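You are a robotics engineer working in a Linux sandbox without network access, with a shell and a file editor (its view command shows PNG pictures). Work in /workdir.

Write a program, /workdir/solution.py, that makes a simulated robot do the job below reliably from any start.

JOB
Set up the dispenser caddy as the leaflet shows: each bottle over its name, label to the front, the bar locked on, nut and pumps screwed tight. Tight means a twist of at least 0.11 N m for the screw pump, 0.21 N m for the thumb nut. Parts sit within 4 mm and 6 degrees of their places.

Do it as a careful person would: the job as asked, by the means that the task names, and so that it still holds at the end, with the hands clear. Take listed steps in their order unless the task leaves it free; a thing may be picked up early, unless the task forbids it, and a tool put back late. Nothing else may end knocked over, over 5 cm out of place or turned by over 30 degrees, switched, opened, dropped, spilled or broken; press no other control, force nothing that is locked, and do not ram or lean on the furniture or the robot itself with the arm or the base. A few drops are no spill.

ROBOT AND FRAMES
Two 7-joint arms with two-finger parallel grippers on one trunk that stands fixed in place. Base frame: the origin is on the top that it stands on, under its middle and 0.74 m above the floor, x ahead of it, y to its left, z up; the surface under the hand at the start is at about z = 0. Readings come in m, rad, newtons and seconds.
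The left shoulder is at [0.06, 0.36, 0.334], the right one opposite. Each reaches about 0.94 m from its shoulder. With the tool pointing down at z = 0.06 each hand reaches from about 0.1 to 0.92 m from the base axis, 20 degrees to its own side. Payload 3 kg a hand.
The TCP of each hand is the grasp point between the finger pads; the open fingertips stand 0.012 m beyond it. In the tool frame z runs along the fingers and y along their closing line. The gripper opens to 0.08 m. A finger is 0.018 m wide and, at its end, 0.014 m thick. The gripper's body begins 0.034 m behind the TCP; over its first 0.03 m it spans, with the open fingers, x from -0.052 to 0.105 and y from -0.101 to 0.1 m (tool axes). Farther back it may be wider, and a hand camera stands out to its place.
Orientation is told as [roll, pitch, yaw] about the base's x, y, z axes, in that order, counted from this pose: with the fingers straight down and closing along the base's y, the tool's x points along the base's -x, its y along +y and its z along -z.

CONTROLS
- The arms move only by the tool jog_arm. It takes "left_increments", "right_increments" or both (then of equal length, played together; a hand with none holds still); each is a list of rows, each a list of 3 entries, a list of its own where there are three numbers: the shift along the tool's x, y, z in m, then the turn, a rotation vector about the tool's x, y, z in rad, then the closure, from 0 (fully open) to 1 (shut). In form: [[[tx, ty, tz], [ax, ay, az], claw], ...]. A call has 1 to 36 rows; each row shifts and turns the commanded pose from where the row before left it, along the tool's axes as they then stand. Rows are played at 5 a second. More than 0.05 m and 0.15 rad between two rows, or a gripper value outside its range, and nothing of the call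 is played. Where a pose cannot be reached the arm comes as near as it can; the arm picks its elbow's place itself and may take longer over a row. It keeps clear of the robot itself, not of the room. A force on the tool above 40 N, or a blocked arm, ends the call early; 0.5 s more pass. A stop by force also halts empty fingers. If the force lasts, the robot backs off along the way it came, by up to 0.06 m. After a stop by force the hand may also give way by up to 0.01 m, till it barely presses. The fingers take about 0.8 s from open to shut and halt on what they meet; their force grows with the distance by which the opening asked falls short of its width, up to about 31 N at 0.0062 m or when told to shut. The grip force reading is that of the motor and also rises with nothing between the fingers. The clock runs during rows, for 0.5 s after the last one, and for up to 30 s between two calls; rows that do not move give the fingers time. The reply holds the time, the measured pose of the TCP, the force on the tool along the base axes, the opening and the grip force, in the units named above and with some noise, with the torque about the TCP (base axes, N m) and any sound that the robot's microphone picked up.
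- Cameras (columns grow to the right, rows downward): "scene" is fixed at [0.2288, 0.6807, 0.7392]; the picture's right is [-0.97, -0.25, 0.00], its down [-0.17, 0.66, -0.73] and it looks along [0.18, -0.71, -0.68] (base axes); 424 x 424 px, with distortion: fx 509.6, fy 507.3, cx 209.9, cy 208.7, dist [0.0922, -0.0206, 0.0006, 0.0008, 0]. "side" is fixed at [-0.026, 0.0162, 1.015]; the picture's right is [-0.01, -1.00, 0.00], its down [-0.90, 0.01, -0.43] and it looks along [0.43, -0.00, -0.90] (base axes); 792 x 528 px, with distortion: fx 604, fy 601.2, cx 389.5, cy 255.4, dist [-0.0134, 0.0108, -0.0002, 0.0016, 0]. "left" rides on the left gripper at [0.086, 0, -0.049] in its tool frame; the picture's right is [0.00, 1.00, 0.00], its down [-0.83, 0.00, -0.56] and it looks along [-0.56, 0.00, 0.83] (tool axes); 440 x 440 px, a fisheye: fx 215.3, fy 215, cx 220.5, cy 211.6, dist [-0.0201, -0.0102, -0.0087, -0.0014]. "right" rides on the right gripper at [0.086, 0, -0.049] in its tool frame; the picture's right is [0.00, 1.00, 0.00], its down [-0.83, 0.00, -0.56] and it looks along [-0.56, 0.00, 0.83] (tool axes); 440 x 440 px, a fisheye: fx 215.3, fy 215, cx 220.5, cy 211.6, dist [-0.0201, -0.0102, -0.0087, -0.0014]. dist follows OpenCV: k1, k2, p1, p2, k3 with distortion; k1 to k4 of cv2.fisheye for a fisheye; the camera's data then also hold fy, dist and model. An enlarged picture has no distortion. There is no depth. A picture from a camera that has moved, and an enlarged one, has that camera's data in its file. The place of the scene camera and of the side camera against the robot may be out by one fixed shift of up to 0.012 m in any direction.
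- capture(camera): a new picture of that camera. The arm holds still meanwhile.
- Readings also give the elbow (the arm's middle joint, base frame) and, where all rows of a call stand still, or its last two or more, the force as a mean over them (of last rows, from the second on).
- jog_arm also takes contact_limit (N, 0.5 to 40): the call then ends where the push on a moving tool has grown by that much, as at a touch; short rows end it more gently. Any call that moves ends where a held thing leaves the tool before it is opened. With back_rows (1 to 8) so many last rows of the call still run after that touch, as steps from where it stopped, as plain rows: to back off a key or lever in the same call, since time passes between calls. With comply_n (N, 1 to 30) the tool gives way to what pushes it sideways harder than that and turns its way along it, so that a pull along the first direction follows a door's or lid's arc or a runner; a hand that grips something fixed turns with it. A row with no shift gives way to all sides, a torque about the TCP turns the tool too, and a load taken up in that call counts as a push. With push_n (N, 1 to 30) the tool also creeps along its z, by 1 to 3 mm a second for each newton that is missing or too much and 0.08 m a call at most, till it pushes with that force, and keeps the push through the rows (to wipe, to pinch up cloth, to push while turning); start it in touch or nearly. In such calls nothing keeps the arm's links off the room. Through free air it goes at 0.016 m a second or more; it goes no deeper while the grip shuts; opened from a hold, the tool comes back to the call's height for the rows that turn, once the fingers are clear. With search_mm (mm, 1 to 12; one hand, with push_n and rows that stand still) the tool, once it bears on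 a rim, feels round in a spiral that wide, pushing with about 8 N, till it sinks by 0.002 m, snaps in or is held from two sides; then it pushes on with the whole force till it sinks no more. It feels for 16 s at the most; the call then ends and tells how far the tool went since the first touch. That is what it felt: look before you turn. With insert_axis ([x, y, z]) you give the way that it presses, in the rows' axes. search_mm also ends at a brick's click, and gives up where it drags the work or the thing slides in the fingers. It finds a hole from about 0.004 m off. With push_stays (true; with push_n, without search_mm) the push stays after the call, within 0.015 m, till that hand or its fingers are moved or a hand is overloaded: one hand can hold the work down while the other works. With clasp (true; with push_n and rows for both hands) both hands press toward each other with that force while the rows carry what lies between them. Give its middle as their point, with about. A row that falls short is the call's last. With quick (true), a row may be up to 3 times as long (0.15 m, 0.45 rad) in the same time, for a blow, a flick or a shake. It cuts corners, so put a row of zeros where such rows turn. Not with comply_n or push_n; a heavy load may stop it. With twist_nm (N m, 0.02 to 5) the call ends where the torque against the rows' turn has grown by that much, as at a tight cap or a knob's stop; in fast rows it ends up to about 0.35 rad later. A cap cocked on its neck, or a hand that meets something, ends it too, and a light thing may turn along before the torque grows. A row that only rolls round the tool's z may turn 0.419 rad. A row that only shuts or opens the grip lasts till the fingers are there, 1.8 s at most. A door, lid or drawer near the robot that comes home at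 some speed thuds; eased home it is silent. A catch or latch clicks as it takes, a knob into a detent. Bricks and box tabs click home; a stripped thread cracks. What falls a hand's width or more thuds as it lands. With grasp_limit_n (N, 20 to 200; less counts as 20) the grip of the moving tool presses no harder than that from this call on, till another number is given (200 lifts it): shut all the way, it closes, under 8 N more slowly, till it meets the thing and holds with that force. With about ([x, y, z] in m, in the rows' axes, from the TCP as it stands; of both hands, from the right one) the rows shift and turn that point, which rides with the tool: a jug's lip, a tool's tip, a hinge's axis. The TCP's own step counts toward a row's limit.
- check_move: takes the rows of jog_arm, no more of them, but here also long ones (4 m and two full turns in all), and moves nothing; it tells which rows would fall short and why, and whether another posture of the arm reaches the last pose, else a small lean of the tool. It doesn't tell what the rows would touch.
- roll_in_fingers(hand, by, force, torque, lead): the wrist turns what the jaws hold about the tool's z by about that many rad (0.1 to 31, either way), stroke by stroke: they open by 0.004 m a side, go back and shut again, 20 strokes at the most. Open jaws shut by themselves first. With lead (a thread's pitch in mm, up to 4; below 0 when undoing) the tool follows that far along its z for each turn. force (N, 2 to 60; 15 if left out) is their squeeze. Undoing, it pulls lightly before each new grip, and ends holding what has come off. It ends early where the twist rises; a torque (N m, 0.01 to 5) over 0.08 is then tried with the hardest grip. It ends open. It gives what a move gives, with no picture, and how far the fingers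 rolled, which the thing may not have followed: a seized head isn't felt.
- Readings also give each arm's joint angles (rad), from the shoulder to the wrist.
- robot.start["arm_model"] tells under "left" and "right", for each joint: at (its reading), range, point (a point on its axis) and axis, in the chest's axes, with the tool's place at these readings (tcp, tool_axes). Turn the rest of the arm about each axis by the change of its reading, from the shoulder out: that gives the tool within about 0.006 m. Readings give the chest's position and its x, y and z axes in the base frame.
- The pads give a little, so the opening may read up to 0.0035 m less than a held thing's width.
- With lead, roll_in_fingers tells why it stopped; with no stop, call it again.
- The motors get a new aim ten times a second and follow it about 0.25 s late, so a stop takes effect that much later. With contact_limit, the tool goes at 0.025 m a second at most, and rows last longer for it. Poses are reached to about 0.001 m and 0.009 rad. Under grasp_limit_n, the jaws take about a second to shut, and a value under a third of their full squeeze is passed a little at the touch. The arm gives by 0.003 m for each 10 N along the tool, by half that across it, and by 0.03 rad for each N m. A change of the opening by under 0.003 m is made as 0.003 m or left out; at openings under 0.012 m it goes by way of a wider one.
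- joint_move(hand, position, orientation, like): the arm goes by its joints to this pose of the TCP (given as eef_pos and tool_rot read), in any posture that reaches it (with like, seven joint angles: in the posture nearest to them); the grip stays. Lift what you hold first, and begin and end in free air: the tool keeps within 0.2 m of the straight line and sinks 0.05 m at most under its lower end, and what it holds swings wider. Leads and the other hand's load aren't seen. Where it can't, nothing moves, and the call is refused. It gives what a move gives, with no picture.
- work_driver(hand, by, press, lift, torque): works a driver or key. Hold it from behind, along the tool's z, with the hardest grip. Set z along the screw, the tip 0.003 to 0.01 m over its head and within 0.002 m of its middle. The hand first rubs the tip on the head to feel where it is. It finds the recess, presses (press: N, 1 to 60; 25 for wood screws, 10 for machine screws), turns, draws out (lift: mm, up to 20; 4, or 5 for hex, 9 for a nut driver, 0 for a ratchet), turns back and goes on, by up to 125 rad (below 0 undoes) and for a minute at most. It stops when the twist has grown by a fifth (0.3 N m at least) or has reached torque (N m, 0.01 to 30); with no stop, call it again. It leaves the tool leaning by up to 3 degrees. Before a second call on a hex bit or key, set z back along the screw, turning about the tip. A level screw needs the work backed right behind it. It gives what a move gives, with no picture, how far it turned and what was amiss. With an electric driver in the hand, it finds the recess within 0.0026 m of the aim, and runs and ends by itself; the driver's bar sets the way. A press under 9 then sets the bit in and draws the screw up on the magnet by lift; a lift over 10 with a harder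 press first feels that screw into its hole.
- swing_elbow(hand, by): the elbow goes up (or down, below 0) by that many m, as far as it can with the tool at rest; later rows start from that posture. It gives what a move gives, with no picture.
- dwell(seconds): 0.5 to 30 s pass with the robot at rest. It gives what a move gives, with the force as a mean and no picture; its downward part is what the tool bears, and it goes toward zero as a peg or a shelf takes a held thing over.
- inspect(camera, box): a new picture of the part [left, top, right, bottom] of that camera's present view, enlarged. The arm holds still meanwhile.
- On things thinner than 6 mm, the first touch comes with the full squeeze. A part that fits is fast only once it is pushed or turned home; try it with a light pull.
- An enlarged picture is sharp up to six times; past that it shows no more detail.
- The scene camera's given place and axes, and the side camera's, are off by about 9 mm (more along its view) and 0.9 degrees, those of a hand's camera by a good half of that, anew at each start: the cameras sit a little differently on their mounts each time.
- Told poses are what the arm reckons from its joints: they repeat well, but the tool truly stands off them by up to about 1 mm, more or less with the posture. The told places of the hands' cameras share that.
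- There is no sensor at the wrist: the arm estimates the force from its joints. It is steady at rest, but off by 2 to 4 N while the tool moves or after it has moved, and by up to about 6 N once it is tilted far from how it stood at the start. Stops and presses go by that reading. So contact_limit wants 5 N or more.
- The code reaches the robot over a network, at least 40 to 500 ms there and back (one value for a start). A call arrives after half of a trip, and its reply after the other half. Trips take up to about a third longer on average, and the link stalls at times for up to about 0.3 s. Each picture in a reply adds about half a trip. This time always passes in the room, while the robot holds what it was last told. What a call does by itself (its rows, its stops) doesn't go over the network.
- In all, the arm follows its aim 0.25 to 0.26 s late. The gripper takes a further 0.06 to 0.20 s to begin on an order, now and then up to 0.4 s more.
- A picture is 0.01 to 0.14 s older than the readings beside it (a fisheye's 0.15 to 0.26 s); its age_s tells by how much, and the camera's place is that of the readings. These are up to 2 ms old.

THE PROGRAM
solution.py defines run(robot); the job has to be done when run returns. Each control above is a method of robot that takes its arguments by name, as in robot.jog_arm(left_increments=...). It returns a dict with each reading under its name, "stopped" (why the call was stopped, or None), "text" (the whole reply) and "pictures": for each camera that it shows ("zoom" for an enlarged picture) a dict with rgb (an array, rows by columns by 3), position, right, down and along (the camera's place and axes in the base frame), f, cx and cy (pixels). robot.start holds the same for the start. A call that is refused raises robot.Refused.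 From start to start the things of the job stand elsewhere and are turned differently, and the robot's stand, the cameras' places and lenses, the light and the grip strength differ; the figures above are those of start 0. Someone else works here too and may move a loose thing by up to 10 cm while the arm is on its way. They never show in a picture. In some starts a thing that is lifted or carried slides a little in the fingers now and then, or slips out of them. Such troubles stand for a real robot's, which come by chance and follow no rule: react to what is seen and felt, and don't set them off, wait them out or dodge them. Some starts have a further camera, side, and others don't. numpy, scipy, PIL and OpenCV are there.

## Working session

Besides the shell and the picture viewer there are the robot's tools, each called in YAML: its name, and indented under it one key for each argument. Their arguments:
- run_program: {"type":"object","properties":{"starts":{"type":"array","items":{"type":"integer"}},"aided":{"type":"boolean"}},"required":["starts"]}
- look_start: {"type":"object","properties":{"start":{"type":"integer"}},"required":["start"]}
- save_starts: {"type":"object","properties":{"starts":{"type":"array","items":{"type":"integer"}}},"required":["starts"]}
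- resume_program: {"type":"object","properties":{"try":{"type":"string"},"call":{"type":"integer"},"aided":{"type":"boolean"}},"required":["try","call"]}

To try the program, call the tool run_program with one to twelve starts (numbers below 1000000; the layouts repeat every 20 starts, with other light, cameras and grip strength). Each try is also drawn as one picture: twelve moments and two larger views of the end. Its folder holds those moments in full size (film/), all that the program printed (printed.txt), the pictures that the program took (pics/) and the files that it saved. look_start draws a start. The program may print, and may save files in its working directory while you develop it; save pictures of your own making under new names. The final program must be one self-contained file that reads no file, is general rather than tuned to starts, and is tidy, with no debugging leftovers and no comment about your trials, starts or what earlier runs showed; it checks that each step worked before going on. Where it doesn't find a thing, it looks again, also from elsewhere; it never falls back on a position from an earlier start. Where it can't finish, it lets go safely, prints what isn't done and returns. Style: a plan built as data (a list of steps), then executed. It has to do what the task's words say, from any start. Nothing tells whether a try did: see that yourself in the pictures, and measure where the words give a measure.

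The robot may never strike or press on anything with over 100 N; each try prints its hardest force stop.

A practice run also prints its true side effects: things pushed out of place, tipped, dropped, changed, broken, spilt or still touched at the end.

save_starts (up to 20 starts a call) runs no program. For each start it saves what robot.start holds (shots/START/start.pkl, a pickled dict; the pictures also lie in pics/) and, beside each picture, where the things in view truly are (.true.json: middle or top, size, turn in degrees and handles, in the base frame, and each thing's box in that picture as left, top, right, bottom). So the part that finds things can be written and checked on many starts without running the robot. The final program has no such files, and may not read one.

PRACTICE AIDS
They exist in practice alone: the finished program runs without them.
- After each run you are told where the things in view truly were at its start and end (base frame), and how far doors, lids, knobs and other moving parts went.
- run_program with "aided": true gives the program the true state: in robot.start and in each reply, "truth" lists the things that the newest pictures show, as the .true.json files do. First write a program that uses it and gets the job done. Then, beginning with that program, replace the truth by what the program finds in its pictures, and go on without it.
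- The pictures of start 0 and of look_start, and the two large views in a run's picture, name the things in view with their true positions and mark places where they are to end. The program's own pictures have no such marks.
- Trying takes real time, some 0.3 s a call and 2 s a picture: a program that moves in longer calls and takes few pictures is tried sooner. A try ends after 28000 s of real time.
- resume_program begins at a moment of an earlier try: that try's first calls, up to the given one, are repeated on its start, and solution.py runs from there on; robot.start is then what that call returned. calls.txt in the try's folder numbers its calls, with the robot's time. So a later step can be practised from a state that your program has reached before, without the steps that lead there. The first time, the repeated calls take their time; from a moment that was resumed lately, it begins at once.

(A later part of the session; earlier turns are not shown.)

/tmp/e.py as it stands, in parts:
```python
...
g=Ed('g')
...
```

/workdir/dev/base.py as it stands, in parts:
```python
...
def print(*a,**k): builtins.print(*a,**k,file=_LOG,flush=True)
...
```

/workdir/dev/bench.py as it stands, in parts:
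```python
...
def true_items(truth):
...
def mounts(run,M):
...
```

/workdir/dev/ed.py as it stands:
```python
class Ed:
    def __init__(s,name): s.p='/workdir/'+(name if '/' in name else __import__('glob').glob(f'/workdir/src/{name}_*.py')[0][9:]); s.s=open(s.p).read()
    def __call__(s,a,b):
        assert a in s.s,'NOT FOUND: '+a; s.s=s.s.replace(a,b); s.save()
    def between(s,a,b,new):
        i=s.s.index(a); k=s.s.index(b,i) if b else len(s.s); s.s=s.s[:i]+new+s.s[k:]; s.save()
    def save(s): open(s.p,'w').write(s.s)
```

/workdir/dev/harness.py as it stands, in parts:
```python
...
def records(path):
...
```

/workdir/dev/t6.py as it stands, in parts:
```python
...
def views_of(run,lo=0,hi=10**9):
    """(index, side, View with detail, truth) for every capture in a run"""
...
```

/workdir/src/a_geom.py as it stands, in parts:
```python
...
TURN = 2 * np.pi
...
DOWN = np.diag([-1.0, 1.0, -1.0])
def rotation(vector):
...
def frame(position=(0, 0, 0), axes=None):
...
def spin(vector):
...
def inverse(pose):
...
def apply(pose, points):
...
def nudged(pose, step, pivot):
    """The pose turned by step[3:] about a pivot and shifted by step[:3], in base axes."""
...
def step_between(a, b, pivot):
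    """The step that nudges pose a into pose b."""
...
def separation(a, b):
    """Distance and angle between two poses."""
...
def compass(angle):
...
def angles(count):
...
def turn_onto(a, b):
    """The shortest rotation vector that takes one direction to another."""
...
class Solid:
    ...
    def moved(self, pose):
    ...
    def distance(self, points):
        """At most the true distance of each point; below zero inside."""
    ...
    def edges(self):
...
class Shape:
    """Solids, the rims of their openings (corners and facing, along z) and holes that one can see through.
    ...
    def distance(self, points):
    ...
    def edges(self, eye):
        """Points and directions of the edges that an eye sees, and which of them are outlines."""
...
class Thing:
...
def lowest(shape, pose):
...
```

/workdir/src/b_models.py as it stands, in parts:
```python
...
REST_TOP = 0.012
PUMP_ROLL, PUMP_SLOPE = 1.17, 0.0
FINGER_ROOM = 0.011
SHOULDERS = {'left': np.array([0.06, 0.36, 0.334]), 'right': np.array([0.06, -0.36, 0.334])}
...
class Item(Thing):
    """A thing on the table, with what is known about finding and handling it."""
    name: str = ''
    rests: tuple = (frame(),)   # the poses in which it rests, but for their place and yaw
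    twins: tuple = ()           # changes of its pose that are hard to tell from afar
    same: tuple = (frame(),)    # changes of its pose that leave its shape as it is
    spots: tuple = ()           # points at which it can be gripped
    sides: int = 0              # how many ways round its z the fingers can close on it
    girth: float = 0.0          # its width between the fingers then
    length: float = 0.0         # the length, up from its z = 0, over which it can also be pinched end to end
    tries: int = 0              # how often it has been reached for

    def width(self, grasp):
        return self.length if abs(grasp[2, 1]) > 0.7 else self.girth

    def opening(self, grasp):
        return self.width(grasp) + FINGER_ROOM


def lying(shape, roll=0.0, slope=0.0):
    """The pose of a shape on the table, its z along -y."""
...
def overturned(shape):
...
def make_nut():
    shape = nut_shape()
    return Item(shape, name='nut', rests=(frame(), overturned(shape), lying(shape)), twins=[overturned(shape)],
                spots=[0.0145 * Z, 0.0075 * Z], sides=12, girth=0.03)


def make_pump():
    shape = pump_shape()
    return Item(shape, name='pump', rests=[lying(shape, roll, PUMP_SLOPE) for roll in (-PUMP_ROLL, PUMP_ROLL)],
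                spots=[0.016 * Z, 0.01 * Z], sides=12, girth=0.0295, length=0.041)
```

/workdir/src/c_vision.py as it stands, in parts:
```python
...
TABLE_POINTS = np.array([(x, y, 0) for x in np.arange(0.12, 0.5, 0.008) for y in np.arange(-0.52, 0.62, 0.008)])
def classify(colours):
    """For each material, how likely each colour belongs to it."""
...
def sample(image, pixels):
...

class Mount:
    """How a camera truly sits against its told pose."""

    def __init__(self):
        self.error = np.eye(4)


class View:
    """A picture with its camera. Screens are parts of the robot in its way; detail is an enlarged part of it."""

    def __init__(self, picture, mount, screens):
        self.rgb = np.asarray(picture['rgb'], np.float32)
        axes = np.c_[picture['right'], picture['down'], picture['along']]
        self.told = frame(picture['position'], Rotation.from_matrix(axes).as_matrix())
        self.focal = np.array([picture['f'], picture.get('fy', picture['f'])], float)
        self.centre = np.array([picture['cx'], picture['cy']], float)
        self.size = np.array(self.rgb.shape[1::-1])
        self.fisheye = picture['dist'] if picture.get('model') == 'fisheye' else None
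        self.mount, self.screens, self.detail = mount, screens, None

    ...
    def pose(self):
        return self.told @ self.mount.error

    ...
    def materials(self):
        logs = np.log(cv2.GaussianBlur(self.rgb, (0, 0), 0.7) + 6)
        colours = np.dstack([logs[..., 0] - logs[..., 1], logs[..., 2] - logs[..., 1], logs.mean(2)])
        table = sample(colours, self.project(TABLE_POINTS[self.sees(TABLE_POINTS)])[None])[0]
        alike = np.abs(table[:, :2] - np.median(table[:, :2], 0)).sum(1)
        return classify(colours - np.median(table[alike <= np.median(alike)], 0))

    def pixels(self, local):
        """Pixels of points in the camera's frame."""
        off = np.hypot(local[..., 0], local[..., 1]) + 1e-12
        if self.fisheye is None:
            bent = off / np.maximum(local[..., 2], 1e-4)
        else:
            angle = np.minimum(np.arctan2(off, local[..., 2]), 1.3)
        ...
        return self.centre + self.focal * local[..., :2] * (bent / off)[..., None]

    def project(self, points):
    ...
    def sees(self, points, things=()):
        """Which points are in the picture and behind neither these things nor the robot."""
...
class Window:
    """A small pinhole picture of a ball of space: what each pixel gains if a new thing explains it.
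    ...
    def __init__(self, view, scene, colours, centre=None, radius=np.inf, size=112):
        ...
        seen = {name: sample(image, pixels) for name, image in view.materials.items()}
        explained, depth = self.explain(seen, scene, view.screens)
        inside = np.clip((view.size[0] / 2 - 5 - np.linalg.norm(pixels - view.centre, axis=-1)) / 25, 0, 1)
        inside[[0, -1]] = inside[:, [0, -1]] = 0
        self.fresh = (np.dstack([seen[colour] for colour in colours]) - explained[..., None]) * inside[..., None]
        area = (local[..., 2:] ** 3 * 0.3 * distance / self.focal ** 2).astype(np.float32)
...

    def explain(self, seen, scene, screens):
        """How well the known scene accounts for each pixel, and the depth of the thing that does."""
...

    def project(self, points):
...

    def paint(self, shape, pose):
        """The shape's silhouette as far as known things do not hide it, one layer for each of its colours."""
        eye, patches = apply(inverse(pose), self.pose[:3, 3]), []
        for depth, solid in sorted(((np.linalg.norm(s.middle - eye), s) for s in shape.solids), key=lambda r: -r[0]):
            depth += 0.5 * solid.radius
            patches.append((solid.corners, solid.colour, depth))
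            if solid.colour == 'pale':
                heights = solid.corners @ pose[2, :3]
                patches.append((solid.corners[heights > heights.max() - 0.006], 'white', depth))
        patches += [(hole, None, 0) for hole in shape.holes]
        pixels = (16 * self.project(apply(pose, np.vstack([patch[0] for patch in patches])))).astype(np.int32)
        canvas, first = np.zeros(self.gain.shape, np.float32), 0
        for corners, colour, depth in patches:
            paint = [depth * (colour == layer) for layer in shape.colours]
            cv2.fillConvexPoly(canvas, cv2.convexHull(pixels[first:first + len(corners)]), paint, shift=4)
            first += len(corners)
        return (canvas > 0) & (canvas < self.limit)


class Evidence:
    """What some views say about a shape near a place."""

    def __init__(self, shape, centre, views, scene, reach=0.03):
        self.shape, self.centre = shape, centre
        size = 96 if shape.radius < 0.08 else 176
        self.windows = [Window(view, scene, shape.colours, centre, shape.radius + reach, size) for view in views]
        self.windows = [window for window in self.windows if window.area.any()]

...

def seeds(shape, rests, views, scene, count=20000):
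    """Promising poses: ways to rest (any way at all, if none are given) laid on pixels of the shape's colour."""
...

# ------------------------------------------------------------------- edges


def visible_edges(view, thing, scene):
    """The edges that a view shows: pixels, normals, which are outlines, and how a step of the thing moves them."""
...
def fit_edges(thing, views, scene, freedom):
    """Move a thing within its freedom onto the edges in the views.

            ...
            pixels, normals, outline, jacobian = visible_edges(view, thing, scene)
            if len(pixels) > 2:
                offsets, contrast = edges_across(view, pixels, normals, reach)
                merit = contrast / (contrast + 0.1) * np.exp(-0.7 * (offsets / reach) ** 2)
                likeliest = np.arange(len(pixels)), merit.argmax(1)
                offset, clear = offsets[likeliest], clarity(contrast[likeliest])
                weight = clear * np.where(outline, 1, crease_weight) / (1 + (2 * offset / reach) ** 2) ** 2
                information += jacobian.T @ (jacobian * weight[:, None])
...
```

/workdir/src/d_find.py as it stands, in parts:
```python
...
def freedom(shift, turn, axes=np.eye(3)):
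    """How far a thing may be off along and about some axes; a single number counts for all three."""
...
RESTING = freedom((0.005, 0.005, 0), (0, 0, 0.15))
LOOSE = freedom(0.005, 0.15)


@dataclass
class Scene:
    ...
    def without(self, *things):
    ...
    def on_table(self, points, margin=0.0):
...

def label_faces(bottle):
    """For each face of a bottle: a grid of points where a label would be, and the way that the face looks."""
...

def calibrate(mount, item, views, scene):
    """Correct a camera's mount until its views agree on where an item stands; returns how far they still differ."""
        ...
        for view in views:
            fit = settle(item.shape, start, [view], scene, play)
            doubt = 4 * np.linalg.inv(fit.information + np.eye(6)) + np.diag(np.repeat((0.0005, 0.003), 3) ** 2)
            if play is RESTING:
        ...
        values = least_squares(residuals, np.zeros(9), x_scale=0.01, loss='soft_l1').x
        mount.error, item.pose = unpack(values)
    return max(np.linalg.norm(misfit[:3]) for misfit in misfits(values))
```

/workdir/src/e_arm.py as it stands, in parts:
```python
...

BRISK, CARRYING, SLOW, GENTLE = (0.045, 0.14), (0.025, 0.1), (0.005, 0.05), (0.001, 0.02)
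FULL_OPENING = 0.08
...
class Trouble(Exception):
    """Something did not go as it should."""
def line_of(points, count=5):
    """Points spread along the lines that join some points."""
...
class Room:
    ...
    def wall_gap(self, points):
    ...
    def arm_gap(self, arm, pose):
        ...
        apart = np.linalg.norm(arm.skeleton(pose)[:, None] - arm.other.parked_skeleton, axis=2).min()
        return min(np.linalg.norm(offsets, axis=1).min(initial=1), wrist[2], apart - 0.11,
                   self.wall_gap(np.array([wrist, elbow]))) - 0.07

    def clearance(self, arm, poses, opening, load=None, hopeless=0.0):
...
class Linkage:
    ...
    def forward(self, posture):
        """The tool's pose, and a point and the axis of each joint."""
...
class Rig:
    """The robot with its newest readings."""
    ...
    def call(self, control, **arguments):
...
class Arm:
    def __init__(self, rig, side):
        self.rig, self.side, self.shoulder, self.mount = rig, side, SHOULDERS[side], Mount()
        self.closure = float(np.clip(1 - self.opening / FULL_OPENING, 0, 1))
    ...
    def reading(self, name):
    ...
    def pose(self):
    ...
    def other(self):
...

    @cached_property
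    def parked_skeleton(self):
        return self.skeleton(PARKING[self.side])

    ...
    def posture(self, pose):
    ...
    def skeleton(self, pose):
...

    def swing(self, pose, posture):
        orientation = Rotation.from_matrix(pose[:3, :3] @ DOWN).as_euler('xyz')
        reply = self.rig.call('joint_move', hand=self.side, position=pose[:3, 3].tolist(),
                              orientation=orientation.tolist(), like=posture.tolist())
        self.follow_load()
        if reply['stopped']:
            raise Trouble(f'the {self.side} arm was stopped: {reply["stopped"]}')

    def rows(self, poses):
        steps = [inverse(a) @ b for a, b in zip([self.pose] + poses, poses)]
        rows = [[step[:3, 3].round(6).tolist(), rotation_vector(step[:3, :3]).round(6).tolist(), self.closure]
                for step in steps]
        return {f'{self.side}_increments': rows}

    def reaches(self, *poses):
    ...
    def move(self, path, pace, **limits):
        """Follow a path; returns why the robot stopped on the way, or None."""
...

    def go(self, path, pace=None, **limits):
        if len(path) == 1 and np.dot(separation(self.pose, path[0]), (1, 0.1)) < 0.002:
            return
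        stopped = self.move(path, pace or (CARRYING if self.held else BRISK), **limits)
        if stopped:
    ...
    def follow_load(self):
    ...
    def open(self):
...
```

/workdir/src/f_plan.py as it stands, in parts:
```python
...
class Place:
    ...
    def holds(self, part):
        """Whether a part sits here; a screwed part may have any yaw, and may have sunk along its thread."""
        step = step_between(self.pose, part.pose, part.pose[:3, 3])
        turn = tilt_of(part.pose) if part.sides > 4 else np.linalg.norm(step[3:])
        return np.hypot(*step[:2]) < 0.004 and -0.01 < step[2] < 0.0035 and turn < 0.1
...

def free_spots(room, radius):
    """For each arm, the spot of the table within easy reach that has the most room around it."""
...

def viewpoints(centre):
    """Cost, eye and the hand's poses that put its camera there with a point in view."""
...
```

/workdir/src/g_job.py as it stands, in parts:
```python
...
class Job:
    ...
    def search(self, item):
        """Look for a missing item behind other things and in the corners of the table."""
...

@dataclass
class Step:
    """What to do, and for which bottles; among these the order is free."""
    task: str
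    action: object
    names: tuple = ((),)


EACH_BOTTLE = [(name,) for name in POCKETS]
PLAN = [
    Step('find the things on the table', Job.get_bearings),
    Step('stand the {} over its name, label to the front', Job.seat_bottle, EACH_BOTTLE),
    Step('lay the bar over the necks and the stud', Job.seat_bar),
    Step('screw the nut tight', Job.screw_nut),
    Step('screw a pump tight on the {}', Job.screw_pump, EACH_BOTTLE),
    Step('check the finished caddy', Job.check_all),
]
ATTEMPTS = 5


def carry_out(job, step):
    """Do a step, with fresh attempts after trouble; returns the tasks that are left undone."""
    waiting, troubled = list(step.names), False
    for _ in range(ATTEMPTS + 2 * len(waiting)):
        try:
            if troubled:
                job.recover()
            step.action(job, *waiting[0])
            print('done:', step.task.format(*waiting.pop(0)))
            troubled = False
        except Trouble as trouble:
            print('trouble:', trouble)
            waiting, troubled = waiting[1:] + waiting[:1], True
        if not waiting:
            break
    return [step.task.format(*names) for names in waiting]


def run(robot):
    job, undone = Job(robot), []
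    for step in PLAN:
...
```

View /workdir/dev/v/a.png

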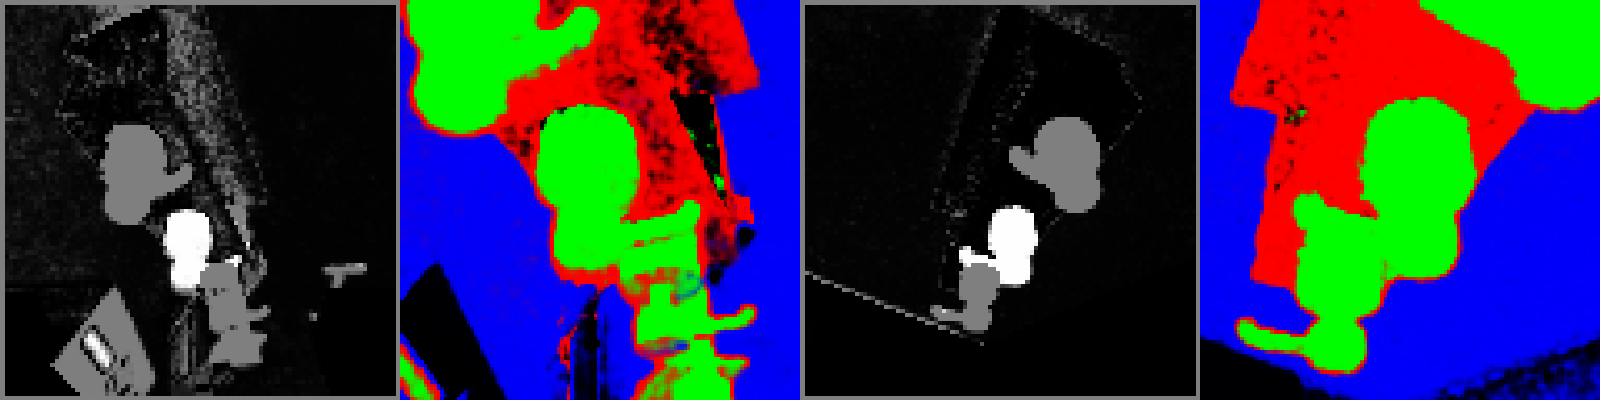

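```bash
cd /workdir/dev && cat > /tmp/r.py <<'EOF'
import sys; sys.path.insert(0,'/workdir/dev')
from bench import *
for run in ('027_start13','027_start3'):
    R=list(harness.records('/workdir/runs/'+run+'/calls.pkl'))
    class Rb: start=R[0][2]
    rig=Rig(Rb); c=0
    for i,(n,k,r) in enumerate(R):
        if 'refused' in r:
            a=rig.arms[k['hand']]; g=frame(k['position'],Rotation.from_euler('xyz',k['orientation']).as_matrix()@DOWN); c+=1
            P=a.linkage.forward(np.array(k['like']))[1]; q0=a.reading('joint angles')
            print(run,i,a.pose[:3,3],q0,'->',g[:3,3],np.array(k['like']),'wrist',P[5],'elbow',P[3],'other',a.other.pose[:3,3],a.other.reading('elbow'),'apart',np.linalg.norm(a.skeleton(g)[:,None]-a.other.parked_skeleton,axis=2).min().round(3))
            T=np.array([a.linkage.forward(q)[0][:3,3] for q in np.linspace(q0,k['like'],9)]); print('   z',T[:,2],'off',np.linalg.norm(T-np.linspace(T[0],T[-1],9),axis=1).max())
            if c>1: break
        else: rig.readings.update(r)
print([t for n,k,r in R[100:200] if r.get('truth') for t in r['truth'] if t['name']=='screw pump'][0])
EOF
python3 /tmp/r.py; grep calibrate ../runs/027*/log.txt | cut -c13-170
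```

```text
027_start13 149 [0.39 0.19 0.3 ] [ 0.93  0.33  0.05  1.7   0.2   1.16 -1.86] -> [0.23 0.26 0.16] [1.22 0.51 0.03 1.84 0.33 0.84 1.28] wrist [0.24 0.17 0.36] elbow [ 0.14 -0.15  0.57] other [0.32 0.56 0.52] [-0.05  0.27  0.63] apart 0.238
   z [0.3  0.29 0.27 0.25 0.23 0.21 0.19 0.17 0.16] off 0.011645233885256324
027_start3 85 [0.49 0.17 0.35] [ 0.72  0.27  0.12  1.75  0.35  0.87 -0.71] -> [0.3  0.38 0.15] [ 1.16  0.76  0.1   1.56  0.55  0.45 -1.08] wrist [0.26 0.22 0.3 ] elbow [ 0.16 -0.1   0.51] other [0.32 0.56 0.52] [-0.05  0.27  0.63] apart 0.271
   z [0.35 0.33 0.31 0.28 0.26 0.23 0.2  0.17 0.15] off 0.026812444554927678
027_start3 249 [0.49 0.17 0.36] [ 0.74  0.25  0.1   1.76  0.35  0.89 -0.72] -> [0.3  0.38 0.15] [ 1.15  0.76  0.1   1.55  0.55  0.48 -1.09] wrist [0.27 0.22 0.31] elbow [ 0.16 -0.1   0.51] other [0.32 0.56 0.52] [-0.05  0.27  0.63] apart 0.273
   z [0.36 0.34 0.31 0.29 0.26 0.24 0.21 0.18 0.15] off 0.026470197412368373
{'name': 'screw pump', 'centre': [0.406, -0.147, 0.076], 'size': [0.03, 0.048, 0.119], 'yaw': -93.0, 'tilt': 0, 'foot_top_z': [0.016, 0.135]}
start13/log.txt:[  38    90  209] calibrate 0.97 [ 0.6 -1.3  6.4] [1.  4.6 4.1] [398.8   3.5   0. ] y-119 t0.0 err[-1.2 -0.5  0. ] dy1 T0
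start13/log.txt:[  62   136  243] calibrate 0.97 [ 5.3 -0.4 -4.1] [9.3 4.  0.7] [400.8   4.8   0. ] y-120 t0.0 err[0.8 0.8 0. ] dy-0 T0
start18/log.txt:[  42    83  195] calibrate 3.29 [-2.2  2.   7.8] [ 7.3 17.2 -8.5] [418.3  16.8   0. ] y-104 t0.0 err[-0.7  0.8  0. ] dy1 T0
start18/log.txt:[  95   169  276] calibrate 0.92 [-0.3  2.   8.1] [7.6 9.4 0.1] [418.3  17.1   0. ] y-105 t0.0 err[-0.7  1.1  0. ] dy-0 T0
start18/log.txt:[ 119   206  306] calibrate 1.21 [-1.  -7.5 -3.9] [-4.6  2.   1.5] [419.   16.1   0. ] y-105 t0.0 err[-0.   0.1  0. ] dy-0 T0
start3/log.txt:[  39    75  182] calibrate 0.71 [ 4.3  7.8 -0.5] [10.7  8.9  3.3] [403.6 120.   -0. ] y-76 t0.0 err[-0.4  0.  -0. ] dy1 T0
start3/log.txt:[  63   110  208] calibrate 1.04 [10.4  0.3  3.6] [ 0.2  2.2 -2.6] [404.8 120.1  -0. ] y-77 t0.0 err[ 0.8  0.1 -0. ] dy0 T0
start5/log.txt:[  42    93  205] calibrate 0.49 [  1.7  -1.2 -13.5] [ 7.4 -2.8 -5.6] [405.4 103.8   0. ] y-114 t0.0 err[-0.6  0.8  0. ] dy1 T0
start5/log.txt:[  66   136  240] calibrate 0.38 [1.5 2.  2.6] [ 1.5  4.5 -7.5] [405.7 102.7   0. ] y-115 t0.0 err[-0.3 -0.3  0. ] dy0 T0
start9/log.txt:[  43    79  186] calibrate 1.81 [ 0.6 -7.6  4.2] [6.1 7.8 2.4] [369.3 -23.2   0. ] y-118 t0.0 err[-0.7 -1.2  0. ] dy0 T0
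start9/log.txt:[  67   114  213] calibrate 1.11 [-1.9  1.2  5.3] [ 2.  -1.6 -0. ] [371.2 -22.8   0. ] y-118 t0.0 err[ 1.2 -0.8  0. ] dy0 T0
```

```bash
cd /workdir/dev && cat > refused.py <<'EOF'
import sys; sys.path.insert(0,'/workdir/dev')
from bench import *
L=[]
for run in [r for p in sys.argv[1:] for r in glob.glob(f'/workdir/runs/{p}_*')]:
    rig=None
    for i,(n,k,r) in enumerate(harness.records(run+'/calls.pkl')):
        if rig is None:
            class Rb: start=r
            rig=Rig(Rb)
        if n=='joint_move':
            a=rig.arms[k['hand']]; q=np.array(k['like']); g,P,_=a.linkage.forward(q); sk=line_of([P[1],P[3],P[5],apply(g,-.1*Z)],12)
            L.append(('refused' in r,run[-11:],i,a.side[0],np.hypot(*sk[:,:2].T).min(),np.hypot(*(sk[:,:2]-a.other.shoulder[:2]).T).min(),np.linalg.norm(sk[:,None]-a.other.parked_skeleton,axis=2).min(),q[0],g[:3,3]))
        if 'refused' not in r: rig.readings.update(r)
for key in (4,5,6):
    print()
    seen=set()
    for l in sorted(L,key=lambda l:l[key])[:40]:
        t=(l[0],l[1],round(l[key],2))
        if t not in seen and (len(seen)<9 or l[0]): seen.add(t); print(*[round(x,3) if isinstance(x,float) else x for x in l])
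EOF
python3 refused.py 027
```

```text
False /027_start5 280 l 0.157 0.336 0.339 1.294 [ 0.16 -0.03  0.19]
False /027_start9 147 r 0.16 0.27 0.283 1.259 [0.19 0.16 0.15]
False /027_start5 836 r 0.172 0.372 0.375 1.222 [0.2  0.   0.19]
True 027_start13 149 r 0.174 0.224 0.237 1.218 [0.23 0.26 0.16]
False 027_start13 290 r 0.176 0.318 0.328 1.23 [0.21 0.08 0.15]
False 027_start18 196 r 0.179 0.265 0.279 1.193 [0.26 0.22 0.15]
True /027_start3 289 r 0.181 0.235 0.24 1.173 [0.3  0.37 0.15]
False /027_start9 204 r 0.184 0.285 0.297 1.207 [0.26 0.18 0.15]
True /027_start3 85 r 0.186 0.241 0.246 1.159 [0.3  0.38 0.15]

True 027_start13 149 r 0.174 0.224 0.237 1.218 [0.23 0.26 0.16]
True /027_start3 289 r 0.181 0.235 0.24 1.173 [0.3  0.37 0.15]
True /027_start3 85 r 0.186 0.241 0.246 1.159 [0.3  0.38 0.15]
True /027_start3 491 r 0.188 0.245 0.249 1.155 [0.3  0.38 0.15]
False 027_start18 196 r 0.179 0.265 0.279 1.193 [0.26 0.22 0.15]
False 027_start13 245 r 0.205 0.268 0.284 1.108 [0.25 0.25 0.15]
False /027_start9 147 r 0.16 0.27 0.283 1.259 [0.19 0.16 0.15]
False 027_start13 184 r 0.205 0.282 0.287 1.127 [0.31 0.29 0.15]
False /027_start9 204 r 0.184 0.285 0.297 1.207 [0.26 0.18 0.15]

True 027_start13 149 r 0.174 0.224 0.237 1.218 [0.23 0.26 0.16]
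True /027_start3 289 r 0.181 0.235 0.24 1.173 [0.3  0.37 0.15]
True /027_start3 85 r 0.186 0.241 0.246 1.159 [0.3  0.38 0.15]
False 027_start18 196 r 0.179 0.265 0.279 1.193 [0.26 0.22 0.15]
False /027_start9 147 r 0.16 0.27 0.283 1.259 [0.19 0.16 0.15]
False 027_start13 245 r 0.205 0.268 0.284 1.108 [0.25 0.25 0.15]
False 027_start13 184 r 0.205 0.282 0.287 1.127 [0.31 0.29 0.15]
False /027_start9 204 r 0.184 0.285 0.297 1.207 [0.26 0.18 0.15]
False /027_start9 203 r 0.21 0.309 0.311 1.121 [0.33 0.23 0.18]
```

```bash
cd /workdir/dev && cat > nudges.py <<'EOF'
import sys,re,glob
for f in sorted(g for p in sys.argv[1:] for g in glob.glob(f'/workdir/runs/{p}_*/log.txt')):
    out=[];n=0
    for l in open(f):
        if 'PICK' in l: n=0; arm=re.search(r'(left|right) spot',l)[1][0]
        if 'CONTACT' in l: n+=1
        if '] SET' in l: w=l.split('SET ')[1].split(); out.append(f"{w[0][:4]}:{arm}{n}"+('' if 'True' in l else 'F'))
    print(f.split('/')[-2],' '.join(out))
EOF
python3 nudges.py 027; python3 show.py 027_start5 158 165 237 245 -m; python3 - <<'EOF'
import cv2
a=cv2.imread('/workdir/dev/v/a.png'); print(a.shape)
EOF
```

```text
027_start13 sham:l1 body:r1 cond:r1 bar:r1
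027_start18 sham:l1 cond:r1 body:l1 bar:l5 nut:r4 pump:r1 pump:r1 pump:r3 pump:r0 pump:r1
027_start3 cond:l1 body:l1
027_start5 sham:l1 cond:l4 body:l3 bar:l0 nut:l1 pump:l1 pump:r0 pump:r1 pump:r1
027_start9 sham:l1 cond:r1 body:r5
(400, 1600, 3)
```

```bash
cd /workdir/dev && cat > /tmp/r.py <<'EOF'
import sys; sys.path.insert(0,'/workdir/dev')
from bench import *
for run in ('027_start18','027_start9'):
  run='/workdir/runs/'+run; V,M=views_of(run,0,800); mounts(run,M)
  for side in('right','left'):
    A=[]
    for v in [v for v in V if v.side==side]:
        logs=np.log(cv2.GaussianBlur(v.rgb,(0,0),.7)+6); col=np.dstack([logs[...,0]-logs[...,1],logs[...,2]-logs[...,1],logs.mean(2)])
        def ref(P):
            if len(P)<3: return np.zeros(3)
            t=sample(col,v.project(P)[None])[0]; al=np.abs(t[:,:2]-np.median(t[:,:2],0)).sum(1); return np.median(t[al<=np.median(al)],0)
        P=TABLE_POINTS[v.sees(TABLE_POINTS)]; Q=TABLE_POINTS[v.sees(TABLE_POINTS,true_items(v.truth))]
        A.append(np.r_[v.i,len(P),len(Q),ref(P),ref(Q)])
    A=np.array(A); np.set_printoptions(precision=3)
    print(run[-7:],side,len(A),'minN',A[:,1].min(),A[:,2].min(),'old sd',A[:,3:6].std(0),'new sd',A[:,6:].std(0),'range',np.ptp(A[:,6:],axis=0))
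    print(A[np.argsort(-np.abs(A[:,3:5]-np.median(A[:,3:5],0)).sum(1))[:3]])
EOF
python3 /tmp/r.py
```

```text
start18 right 67 minN 2117.0 1694.0 old sd [0.008 0.012 0.091] new sd [0.007 0.012 0.082] range [0.034 0.055 0.436]
[[ 517.    2117.    1712.       0.152   -0.284    4.594    0.149   -0.278    4.628]
 [ 794.    2120.    1719.       0.152   -0.282    4.664    0.149   -0.278    4.695]
 [ 506.    3745.    2905.       0.146   -0.277    4.646    0.142   -0.273    4.677]]
start18 left 43 minN 2183.0 1439.0 old sd [0.005 0.005 0.058] new sd [0.005 0.005 0.055] range [0.022 0.025 0.244]
[[ 314.    3175.    2436.       0.153   -0.288    4.793    0.153   -0.288    4.797]
 [ 103.    3538.    2518.       0.153   -0.287    4.732    0.153   -0.287    4.736]
 [ 305.    4450.    3689.       0.152   -0.287    4.79     0.151   -0.286    4.797]]
_start9 right 49 minN 2341.0 1900.0 old sd [0.005 0.007 0.061] new sd [0.004 0.007 0.059] range [0.016 0.025 0.305]
[[ 279.    3874.    2585.       0.122   -0.251    4.592    0.12    -0.248    4.643]
 [ 269.    4123.    2828.       0.121   -0.25     4.73     0.12    -0.248    4.783]
 [ 244.    3887.    2973.       0.104   -0.223    4.843    0.107   -0.225    4.847]]
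_start9 left 29 minN 2781.0 856.0 old sd [0.017 0.071 0.149] new sd [0.002 0.005 0.065] range [0.009 0.023 0.279]
[[ 306.    3365.     856.       0.237   -0.649    4.009    0.142   -0.249    4.704]
 [  66.    4616.    3449.       0.14    -0.247    4.796    0.14    -0.246    4.801]
 [  61.    3894.    2689.       0.149   -0.27     4.593    0.149   -0.27     4.609]]
```

```bash
cd /workdir/dev && cp -r ../src /tmp/src_027 && cat > /tmp/e.py <<'EOF'
from ed import Ed
a=Ed('a')
a("""    @cached_property
    def skin(self):
""",'''    def joined(self, other, pose):
        """This shape with another fixed to it; what ends up deep inside is left out."""
        solids = [solid.moved(pose) for solid in other.solids]
        rims = [(apply(pose, corners), pose[:3, :3] @ facing) for corners, facing in other.rims]
        return Shape(self.solids + [s for s in solids if self.distance(s.middle[None]) > -0.015], [*self.rims, *rims])

    @cached_property
    def skin(self):
''')
b=Ed('b')
b("    tries: int = 0              # how often it has been reached for\n","    tries: list = field(default_factory=list)   # the arms and poses with which it has been reached for\n")
b.between("    return Item(shape, name='nut'","def make_pump",'''    rests = frame(), overturned(shape), lying(shape), lying(shape, slope=-TURN / 24), lying(shape, slope=0.63)
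    return Item(shape, name='nut', rests=rests, twins=[overturned(shape)], same=[spin(a * Z) for a in angles(12)],
                spots=[0.0145 * Z, 0.0075 * Z], sides=12, girth=0.03)


''')
b("rests=[lying(shape, roll, PUMP_SLOPE) for roll in (-PUMP_ROLL, PUMP_ROLL)],\n                spots=[0.016 * Z, 0.01 * Z], sides=12, girth=0.0295, length=0.041)",
  "rests=[lying(shape, roll) for roll in (-PUMP_ROLL, PUMP_ROLL)],\n                twins=[spin(a * Z) for a in angles(8)[1:]], spots=[0.016 * Z, 0.01 * Z], sides=12, girth=0.0295, length=0.041)")
b("PUMP_ROLL, PUMP_SLOPE = 1.17, 0.0","PUMP_ROLL = 1.17")

c=Ed('c')
c.between("class Mount:","class View:",'''class Camera:
    """How a hand's camera truly sits against its told pose, and the colours that it has shown for the table."""

    def __init__(self):
        self.error, self.table = np.eye(4), []


''')
c("picture, mount, screens","picture, camera, screens"); c("self.mount, self.screens, self.detail = mount,","self.camera, self.screens, self.detail = camera,"); c("self.mount.error","self.camera.error")
c.between("        table = sample(colours, self.project(TABLE","    def pixels(self",'''        points = TABLE_POINTS[self.sees(TABLE_POINTS)]
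        if len(points) > 500:
            table = sample(colours, self.project(points)[None])[0]
            alike = np.abs(table[:, :2] - np.median(table[:, :2], 0)).sum(1)
            self.camera.table.append(np.median(table[alike <= np.median(alike)], 0))
        return classify(colours - np.median(self.camera.table, 0))

''')
c.between("        self.fresh = (np.dstack","    def explain(",'''        self.seen = np.dstack([seen[colour] for colour in colours])
        self.fresh = (self.seen - explained[..., None]) * inside[..., None]
        self.area = local[..., 2] ** 3 * 0.3 * distance / self.focal ** 2 * inside
        self.limit = np.where(self.fresh > 0, np.inf, self.depth[..., None])

''')
c("explained, depth = self.explain(","explained, self.depth = self.explain(")
c.between("    def paint(self","def seeds(",'''    def paint(self, shape, pose):
        """The shape's silhouette: rows, columns and layers of colour, and the depth at each."""
        eye, patches = apply(inverse(pose), self.pose[:3, 3]), []
        for depth, solid in sorted(((np.linalg.norm(s.middle - eye), s) for s in shape.solids), key=lambda r: -r[0]):
            depth += 0.5 * solid.radius
            patches.append((solid.corners, (depth, shape.colours.index(solid.colour))))
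            if solid.colour == 'pale':
                heights = solid.corners @ pose[2, :3]
                patches.append((solid.corners[heights > heights.max() - 0.006], (depth, shape.colours.index('white'))))
        patches += [(hole, (0, 0)) for hole in shape.holes]
        pixels = (16 * self.project(apply(pose, np.vstack([patch[0] for patch in patches])))).astype(np.int32)
        canvas, first = np.zeros((self.size, self.size, 2), np.float32), 0
        for corners, paint in patches:
            cv2.fillConvexPoly(canvas, cv2.convexHull(pixels[first:first + len(corners)]), paint, shift=4)
            first += len(corners)
        rows, columns = np.nonzero(canvas[..., 0] > 0)
        depths, layers = canvas[rows, columns].T
        return (rows, columns, layers.astype(int)), depths

    def tally(self, shape, pose):
        """Over the part of a silhouette that is not hidden: the gain, the area of the right colour, the whole area."""
        spot, depths = self.paint(shape, pose)
        area = self.area[spot[:2]] * (depths < self.limit[spot])
        return area @ self.fresh[spot], area @ self.seen[spot], area.sum()


''')
c("""            if len(pixels) > 2:
                offsets, contrast""","""            if len(pixels) > 2:
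                variance = 5 * (1 + np.sum((MODEL_ERROR * jacobian[:, :3]) ** 2, 1))
                offsets, contrast""")
c("weight = clear * np.where(outline, 1, crease_weight) / (1 + (2 * offset / reach) ** 2) ** 2","weight = clear * np.where(outline, 1, crease_weight) / (1 + (2 * offset / reach) ** 2) ** 2 / variance")
c("# ------------------------------------------------------------------- edges\n","# ------------------------------------------------------------------- edges\n\nMODEL_ERROR = 0.0003\n")

d=Ed('d')
d("LOOSE = freedom(0.005, 0.15)\n","LOOSE = freedom(0.005, 0.15)\nSEATED = freedom((0.0007, 0.0007, 0), (0, 0, 0.02))\nTHREADED = freedom((0.0007, 0.0007, 0.003), (0, 0, 0.2))\n")
d.between("@dataclass\nclass Fit:","def label_faces",'''@dataclass
class Fit:
    pose: np.ndarray = None
    score: float = 0.0      # what the picture gains by the thing
    support: float = -1.0   # the same per area: from 1 down to -1, where its place is plainly empty
    match: float = 0.0      # the share of its silhouette that has the right colour
    outline: float = 0.0    # the share of its outline that lies on edges
    information: np.ndarray = None

    @property
    def merit(self):
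        return self.score * (0.2 + self.outline)

    @property
    def fair(self):
        """Enough to believe in a thing wherever it turns up."""
        return self.support > 0.1 and self.outline > 0.33

    @property
    def present(self):
        """Enough to believe in a thing that was expected here."""
        return self.fair or self.match > 0.5 and self.outline > 0.42

    @property
    def good(self):
        return self.match > 0.65 and self.outline > 0.52


class Evidence:
    """What some views say about a shape near a place."""

    def __init__(self, shape, centre, views, scene, reach=0.03):
        self.shape, self.centre, self.views, self.scene = shape, centre, views, scene
        size = 96 if shape.radius < 0.08 else 176
        self.windows = [Window(view, scene, shape.colours, centre, shape.radius + reach, size) for view in views]

    def rate(self, pose):
        score, right, area = np.sum([window.tally(self.shape, pose) for window in self.windows], 0)
        return Fit(pose, score, score / (area + 5e-5), (right + 3e-5) / (area + 5e-5))

    def climb(self, pose, play, rounds=14):
        """Improve a silhouette by random steps that shrink; the columns of play span the first steps."""
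        random, best = np.random.default_rng(0), self.rate(pose)
        for scale in np.geomspace(1, 0.1, rounds):
            for step in scale * random.normal(size=(16, 6)) * (random.random((16, 6)) < 0.6) @ play.T:
                trial = self.rate(nudged(best.pose, step, apply(best.pose, self.shape.middle)))
                best = trial if trial.score > best.score else best
        return best

    def sharpen(self, pose, play):
        """Fit the shape by its edges."""
        thing = Thing(self.shape, pose)
        outline, information = fit_edges(thing, self.views, self.scene, play)
        if self.shape.turned:
            thing.pose = frame(thing.pose[:3, 3], rotation(turn_onto(pose[:3, 2], thing.pose[:3, 2])) @ pose[:3, :3])
        return replace(self.rate(thing.pose), outline=outline, information=information)

    def settle(self, pose, play):
        """Fit the shape, which is about at a pose: by its edges alone, and by its silhouette first."""
        fits = [self.sharpen(start, play) for start in (pose, self.climb(pose, play, 8).pose)]
        return max(fits, key=lambda fit: fit.outline + 0.15 * fit.support - 8 * separation(pose, fit.pose)[0])

    def follow(self, pose, plays):
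        """Fit the shape with the least of some ever wider plays that it needs."""
        best = self.sharpen(pose, plays[0])
        for play in plays[1:]:
            if best.outline < 0.75:
                best = max(best, self.settle(pose, play), key=lambda fit: fit.outline + 0.15 * fit.match + 0.06 * (fit is best))
        return best


def evidence_on(item, views, scene):
    return Evidence(item.shape, item.middle, views, scene.without(item))


def best_of(item, poses, views, scene, play):
    """The fits of the most promising of some poses of an item, and of its twins."""
    known, rated, near_by = [], [], 0.01 + 0.3 * item.shape.radius
    for pose in poses:
        middle = apply(pose, item.shape.middle)
        near = [evidence for evidence in known if np.linalg.norm(evidence.centre - middle) < near_by]
        if not near and len(known) < 6:
            known.append(Evidence(item.shape, middle, views, scene, near_by + 0.025))
            near = known[-1:]
        if near:
            rated.append((near[0].rate(pose), near[0]))
    if not rated:
        return []
    for keep, rounds in ((12, 4), (3, 12)):
        rated.sort(key=lambda pair: -pair[0].score)
        rated = [(evidence.climb(fit.pose, play, rounds), evidence) for fit, evidence in rated[:keep]]
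    best, evidence = max(rated, key=lambda pair: pair[0].score)
    twins = [best.pose @ twin for twin in item.twins]
    twins = [evidence.climb(pose, play, 4) for pose in twins if lowest(item.shape, pose) > -0.008]
    return [evidence.settle(fit.pose, play) for fit in [best] + sorted(twins, key=lambda fit: -fit.score)[:3]]


def locate(item, hints, views, scene):
    """The best fit of an item: as hinted by poses and their play, resting anywhere, or else in any pose at all."""
    def searches():
        yield from hints
        yield seeds(item.shape, item.rests, views, scene), RESTING
        if item.spots:
            yield seeds(item.shape, [], views, scene), LOOSE

    best = Fit()
    for poses, play in searches():
        for fit in best_of(item, poses, views, scene, play):
            doubted = play is LOOSE and (fit.outline < best.outline + 0.05 or lowest(item.shape, fit.pose) < -0.002)
            if fit.merit > best.merit and not doubted:
                best = fit
        if best.good:
            break
    if item.spots and best.pose is not None:
        free = Evidence(item.shape, apply(best.pose, item.shape.middle), views, scene).settle(best.pose, LOOSE)
        if (free.outline > best.outline + 0.08 and lowest(item.shape, free.pose) > -0.002
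                and np.dot(separation(free.pose, best.pose), (1, 0.03)) > 0.003):
            return free
    return best


''')
d("def calibrate(mount, item,","def calibrate(camera, item,"); d("        mount.error, item.pose =","        camera.error, item.pose =")
d("fit = settle(item.shape, start, [view], scene, play)","fit = evidence_on(item, [view], scene).settle(start, play)")
d("doubt = 4 * np.linalg.inv(","doubt = np.linalg.inv(")

e=Ed('e')
e("self.rig, self.side, self.shoulder, self.mount = rig, side, SHOULDERS[side], Mount()","self.rig, self.side, self.shoulder, self.camera = rig, side, SHOULDERS[side], Camera()")
e("self.mount","self.camera")
e("""        return min(np.linalg.norm(offsets, axis=1).min(initial=1), wrist[2], apart - 0.11,
                   self.wall_gap(np.array([wrist, elbow]))) - 0.07
""","""        nearest = min(np.linalg.norm(offsets, axis=1).min(initial=1), wrist[2], self.wall_gap(np.array([wrist, elbow])))
        return min(nearest - 0.07, 0.4 * (apart - 0.212))
""")
e.between("    def swing(self","    def rows(",'''    def swing(self, pose, posture):
        """Go to a pose by the joints or, where the robot will not, by rows along the same way."""
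        orientation = Rotation.from_matrix(pose[:3, :3] @ DOWN).as_euler('xyz')
        try:
            stopped = self.rig.call('joint_move', hand=self.side, position=pose[:3, 3].tolist(),
                                    orientation=orientation.tolist(), like=posture.tolist())['stopped']
        except Trouble:
            way = np.linspace(self.reading('joint angles'), posture, 8)[1:-1]
            stopped = self.move([self.linkage.forward(halt)[0] for halt in way] + [pose], STEADY)
        self.follow_load()
        if stopped:
            raise Trouble(f'the {self.side} arm was stopped: {stopped}')

''')
e("BRISK, CARRYING, SLOW, GENTLE = (0.045, 0.14), (0.025, 0.1), (0.005, 0.05), (0.001, 0.02)","STEADY, SLOW, GENTLE = (0.025, 0.14), (0.005, 0.05), (0.001, 0.02)    # length and angle of a row")
e("def go(self, path, pace=None, **limits):","def go(self, path, pace=STEADY, **limits):")
e("pace or (CARRYING if self.held else BRISK)","pace")
f=Ed('f')
f.between("def free_spots(","def viewpoints(",'''def free_spots(room):
    """For each arm, the two spots of the table within easy reach that have the most room around them."""
    low = room.points[room.points[:, 2] < 0.2, :2]
    for shoulder in SHOULDERS.values():
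        spots = np.array([shoulder * (1, 1, 0) + reach * compass(bearing)
                          for reach in np.arange(0.3, 0.56, 0.03) for bearing in np.arange(-1.5, 1.55, 0.1)])
        spots = spots[room.scene.on_table(spots, 0.1)]
        merits = np.array([min(np.linalg.norm(low - spot[:2], axis=1).min(), room.wall_gap(spot[None]) - 0.06, 0.16)
                           - 0.05 * np.linalg.norm(spot[:2] - (0.35, 0.7 * shoulder[1])) for spot in spots])
        first = spots[merits.argmax()]
        yield from (first, spots[np.argmax(merits - (np.linalg.norm(spots - first, axis=1) < 0.12))])


''')
f("""        step = step_between(self.pose, part.pose, part.pose[:3, 3])
""","""        if part.pose is None or self.anchor.pose is None:
            return False
        step = step_between(self.pose, part.pose, part.pose[:3, 3])
""")
EOF
PYTHONPATH=. python3 /tmp/e.py; grep -n "Mount\|mount" ../src/*.py | grep -v g_job
```

```text
../src/d_find.py:193:    """Correct a camera's mount until its views agree on where an item stands; returns how far they still differ."""
```

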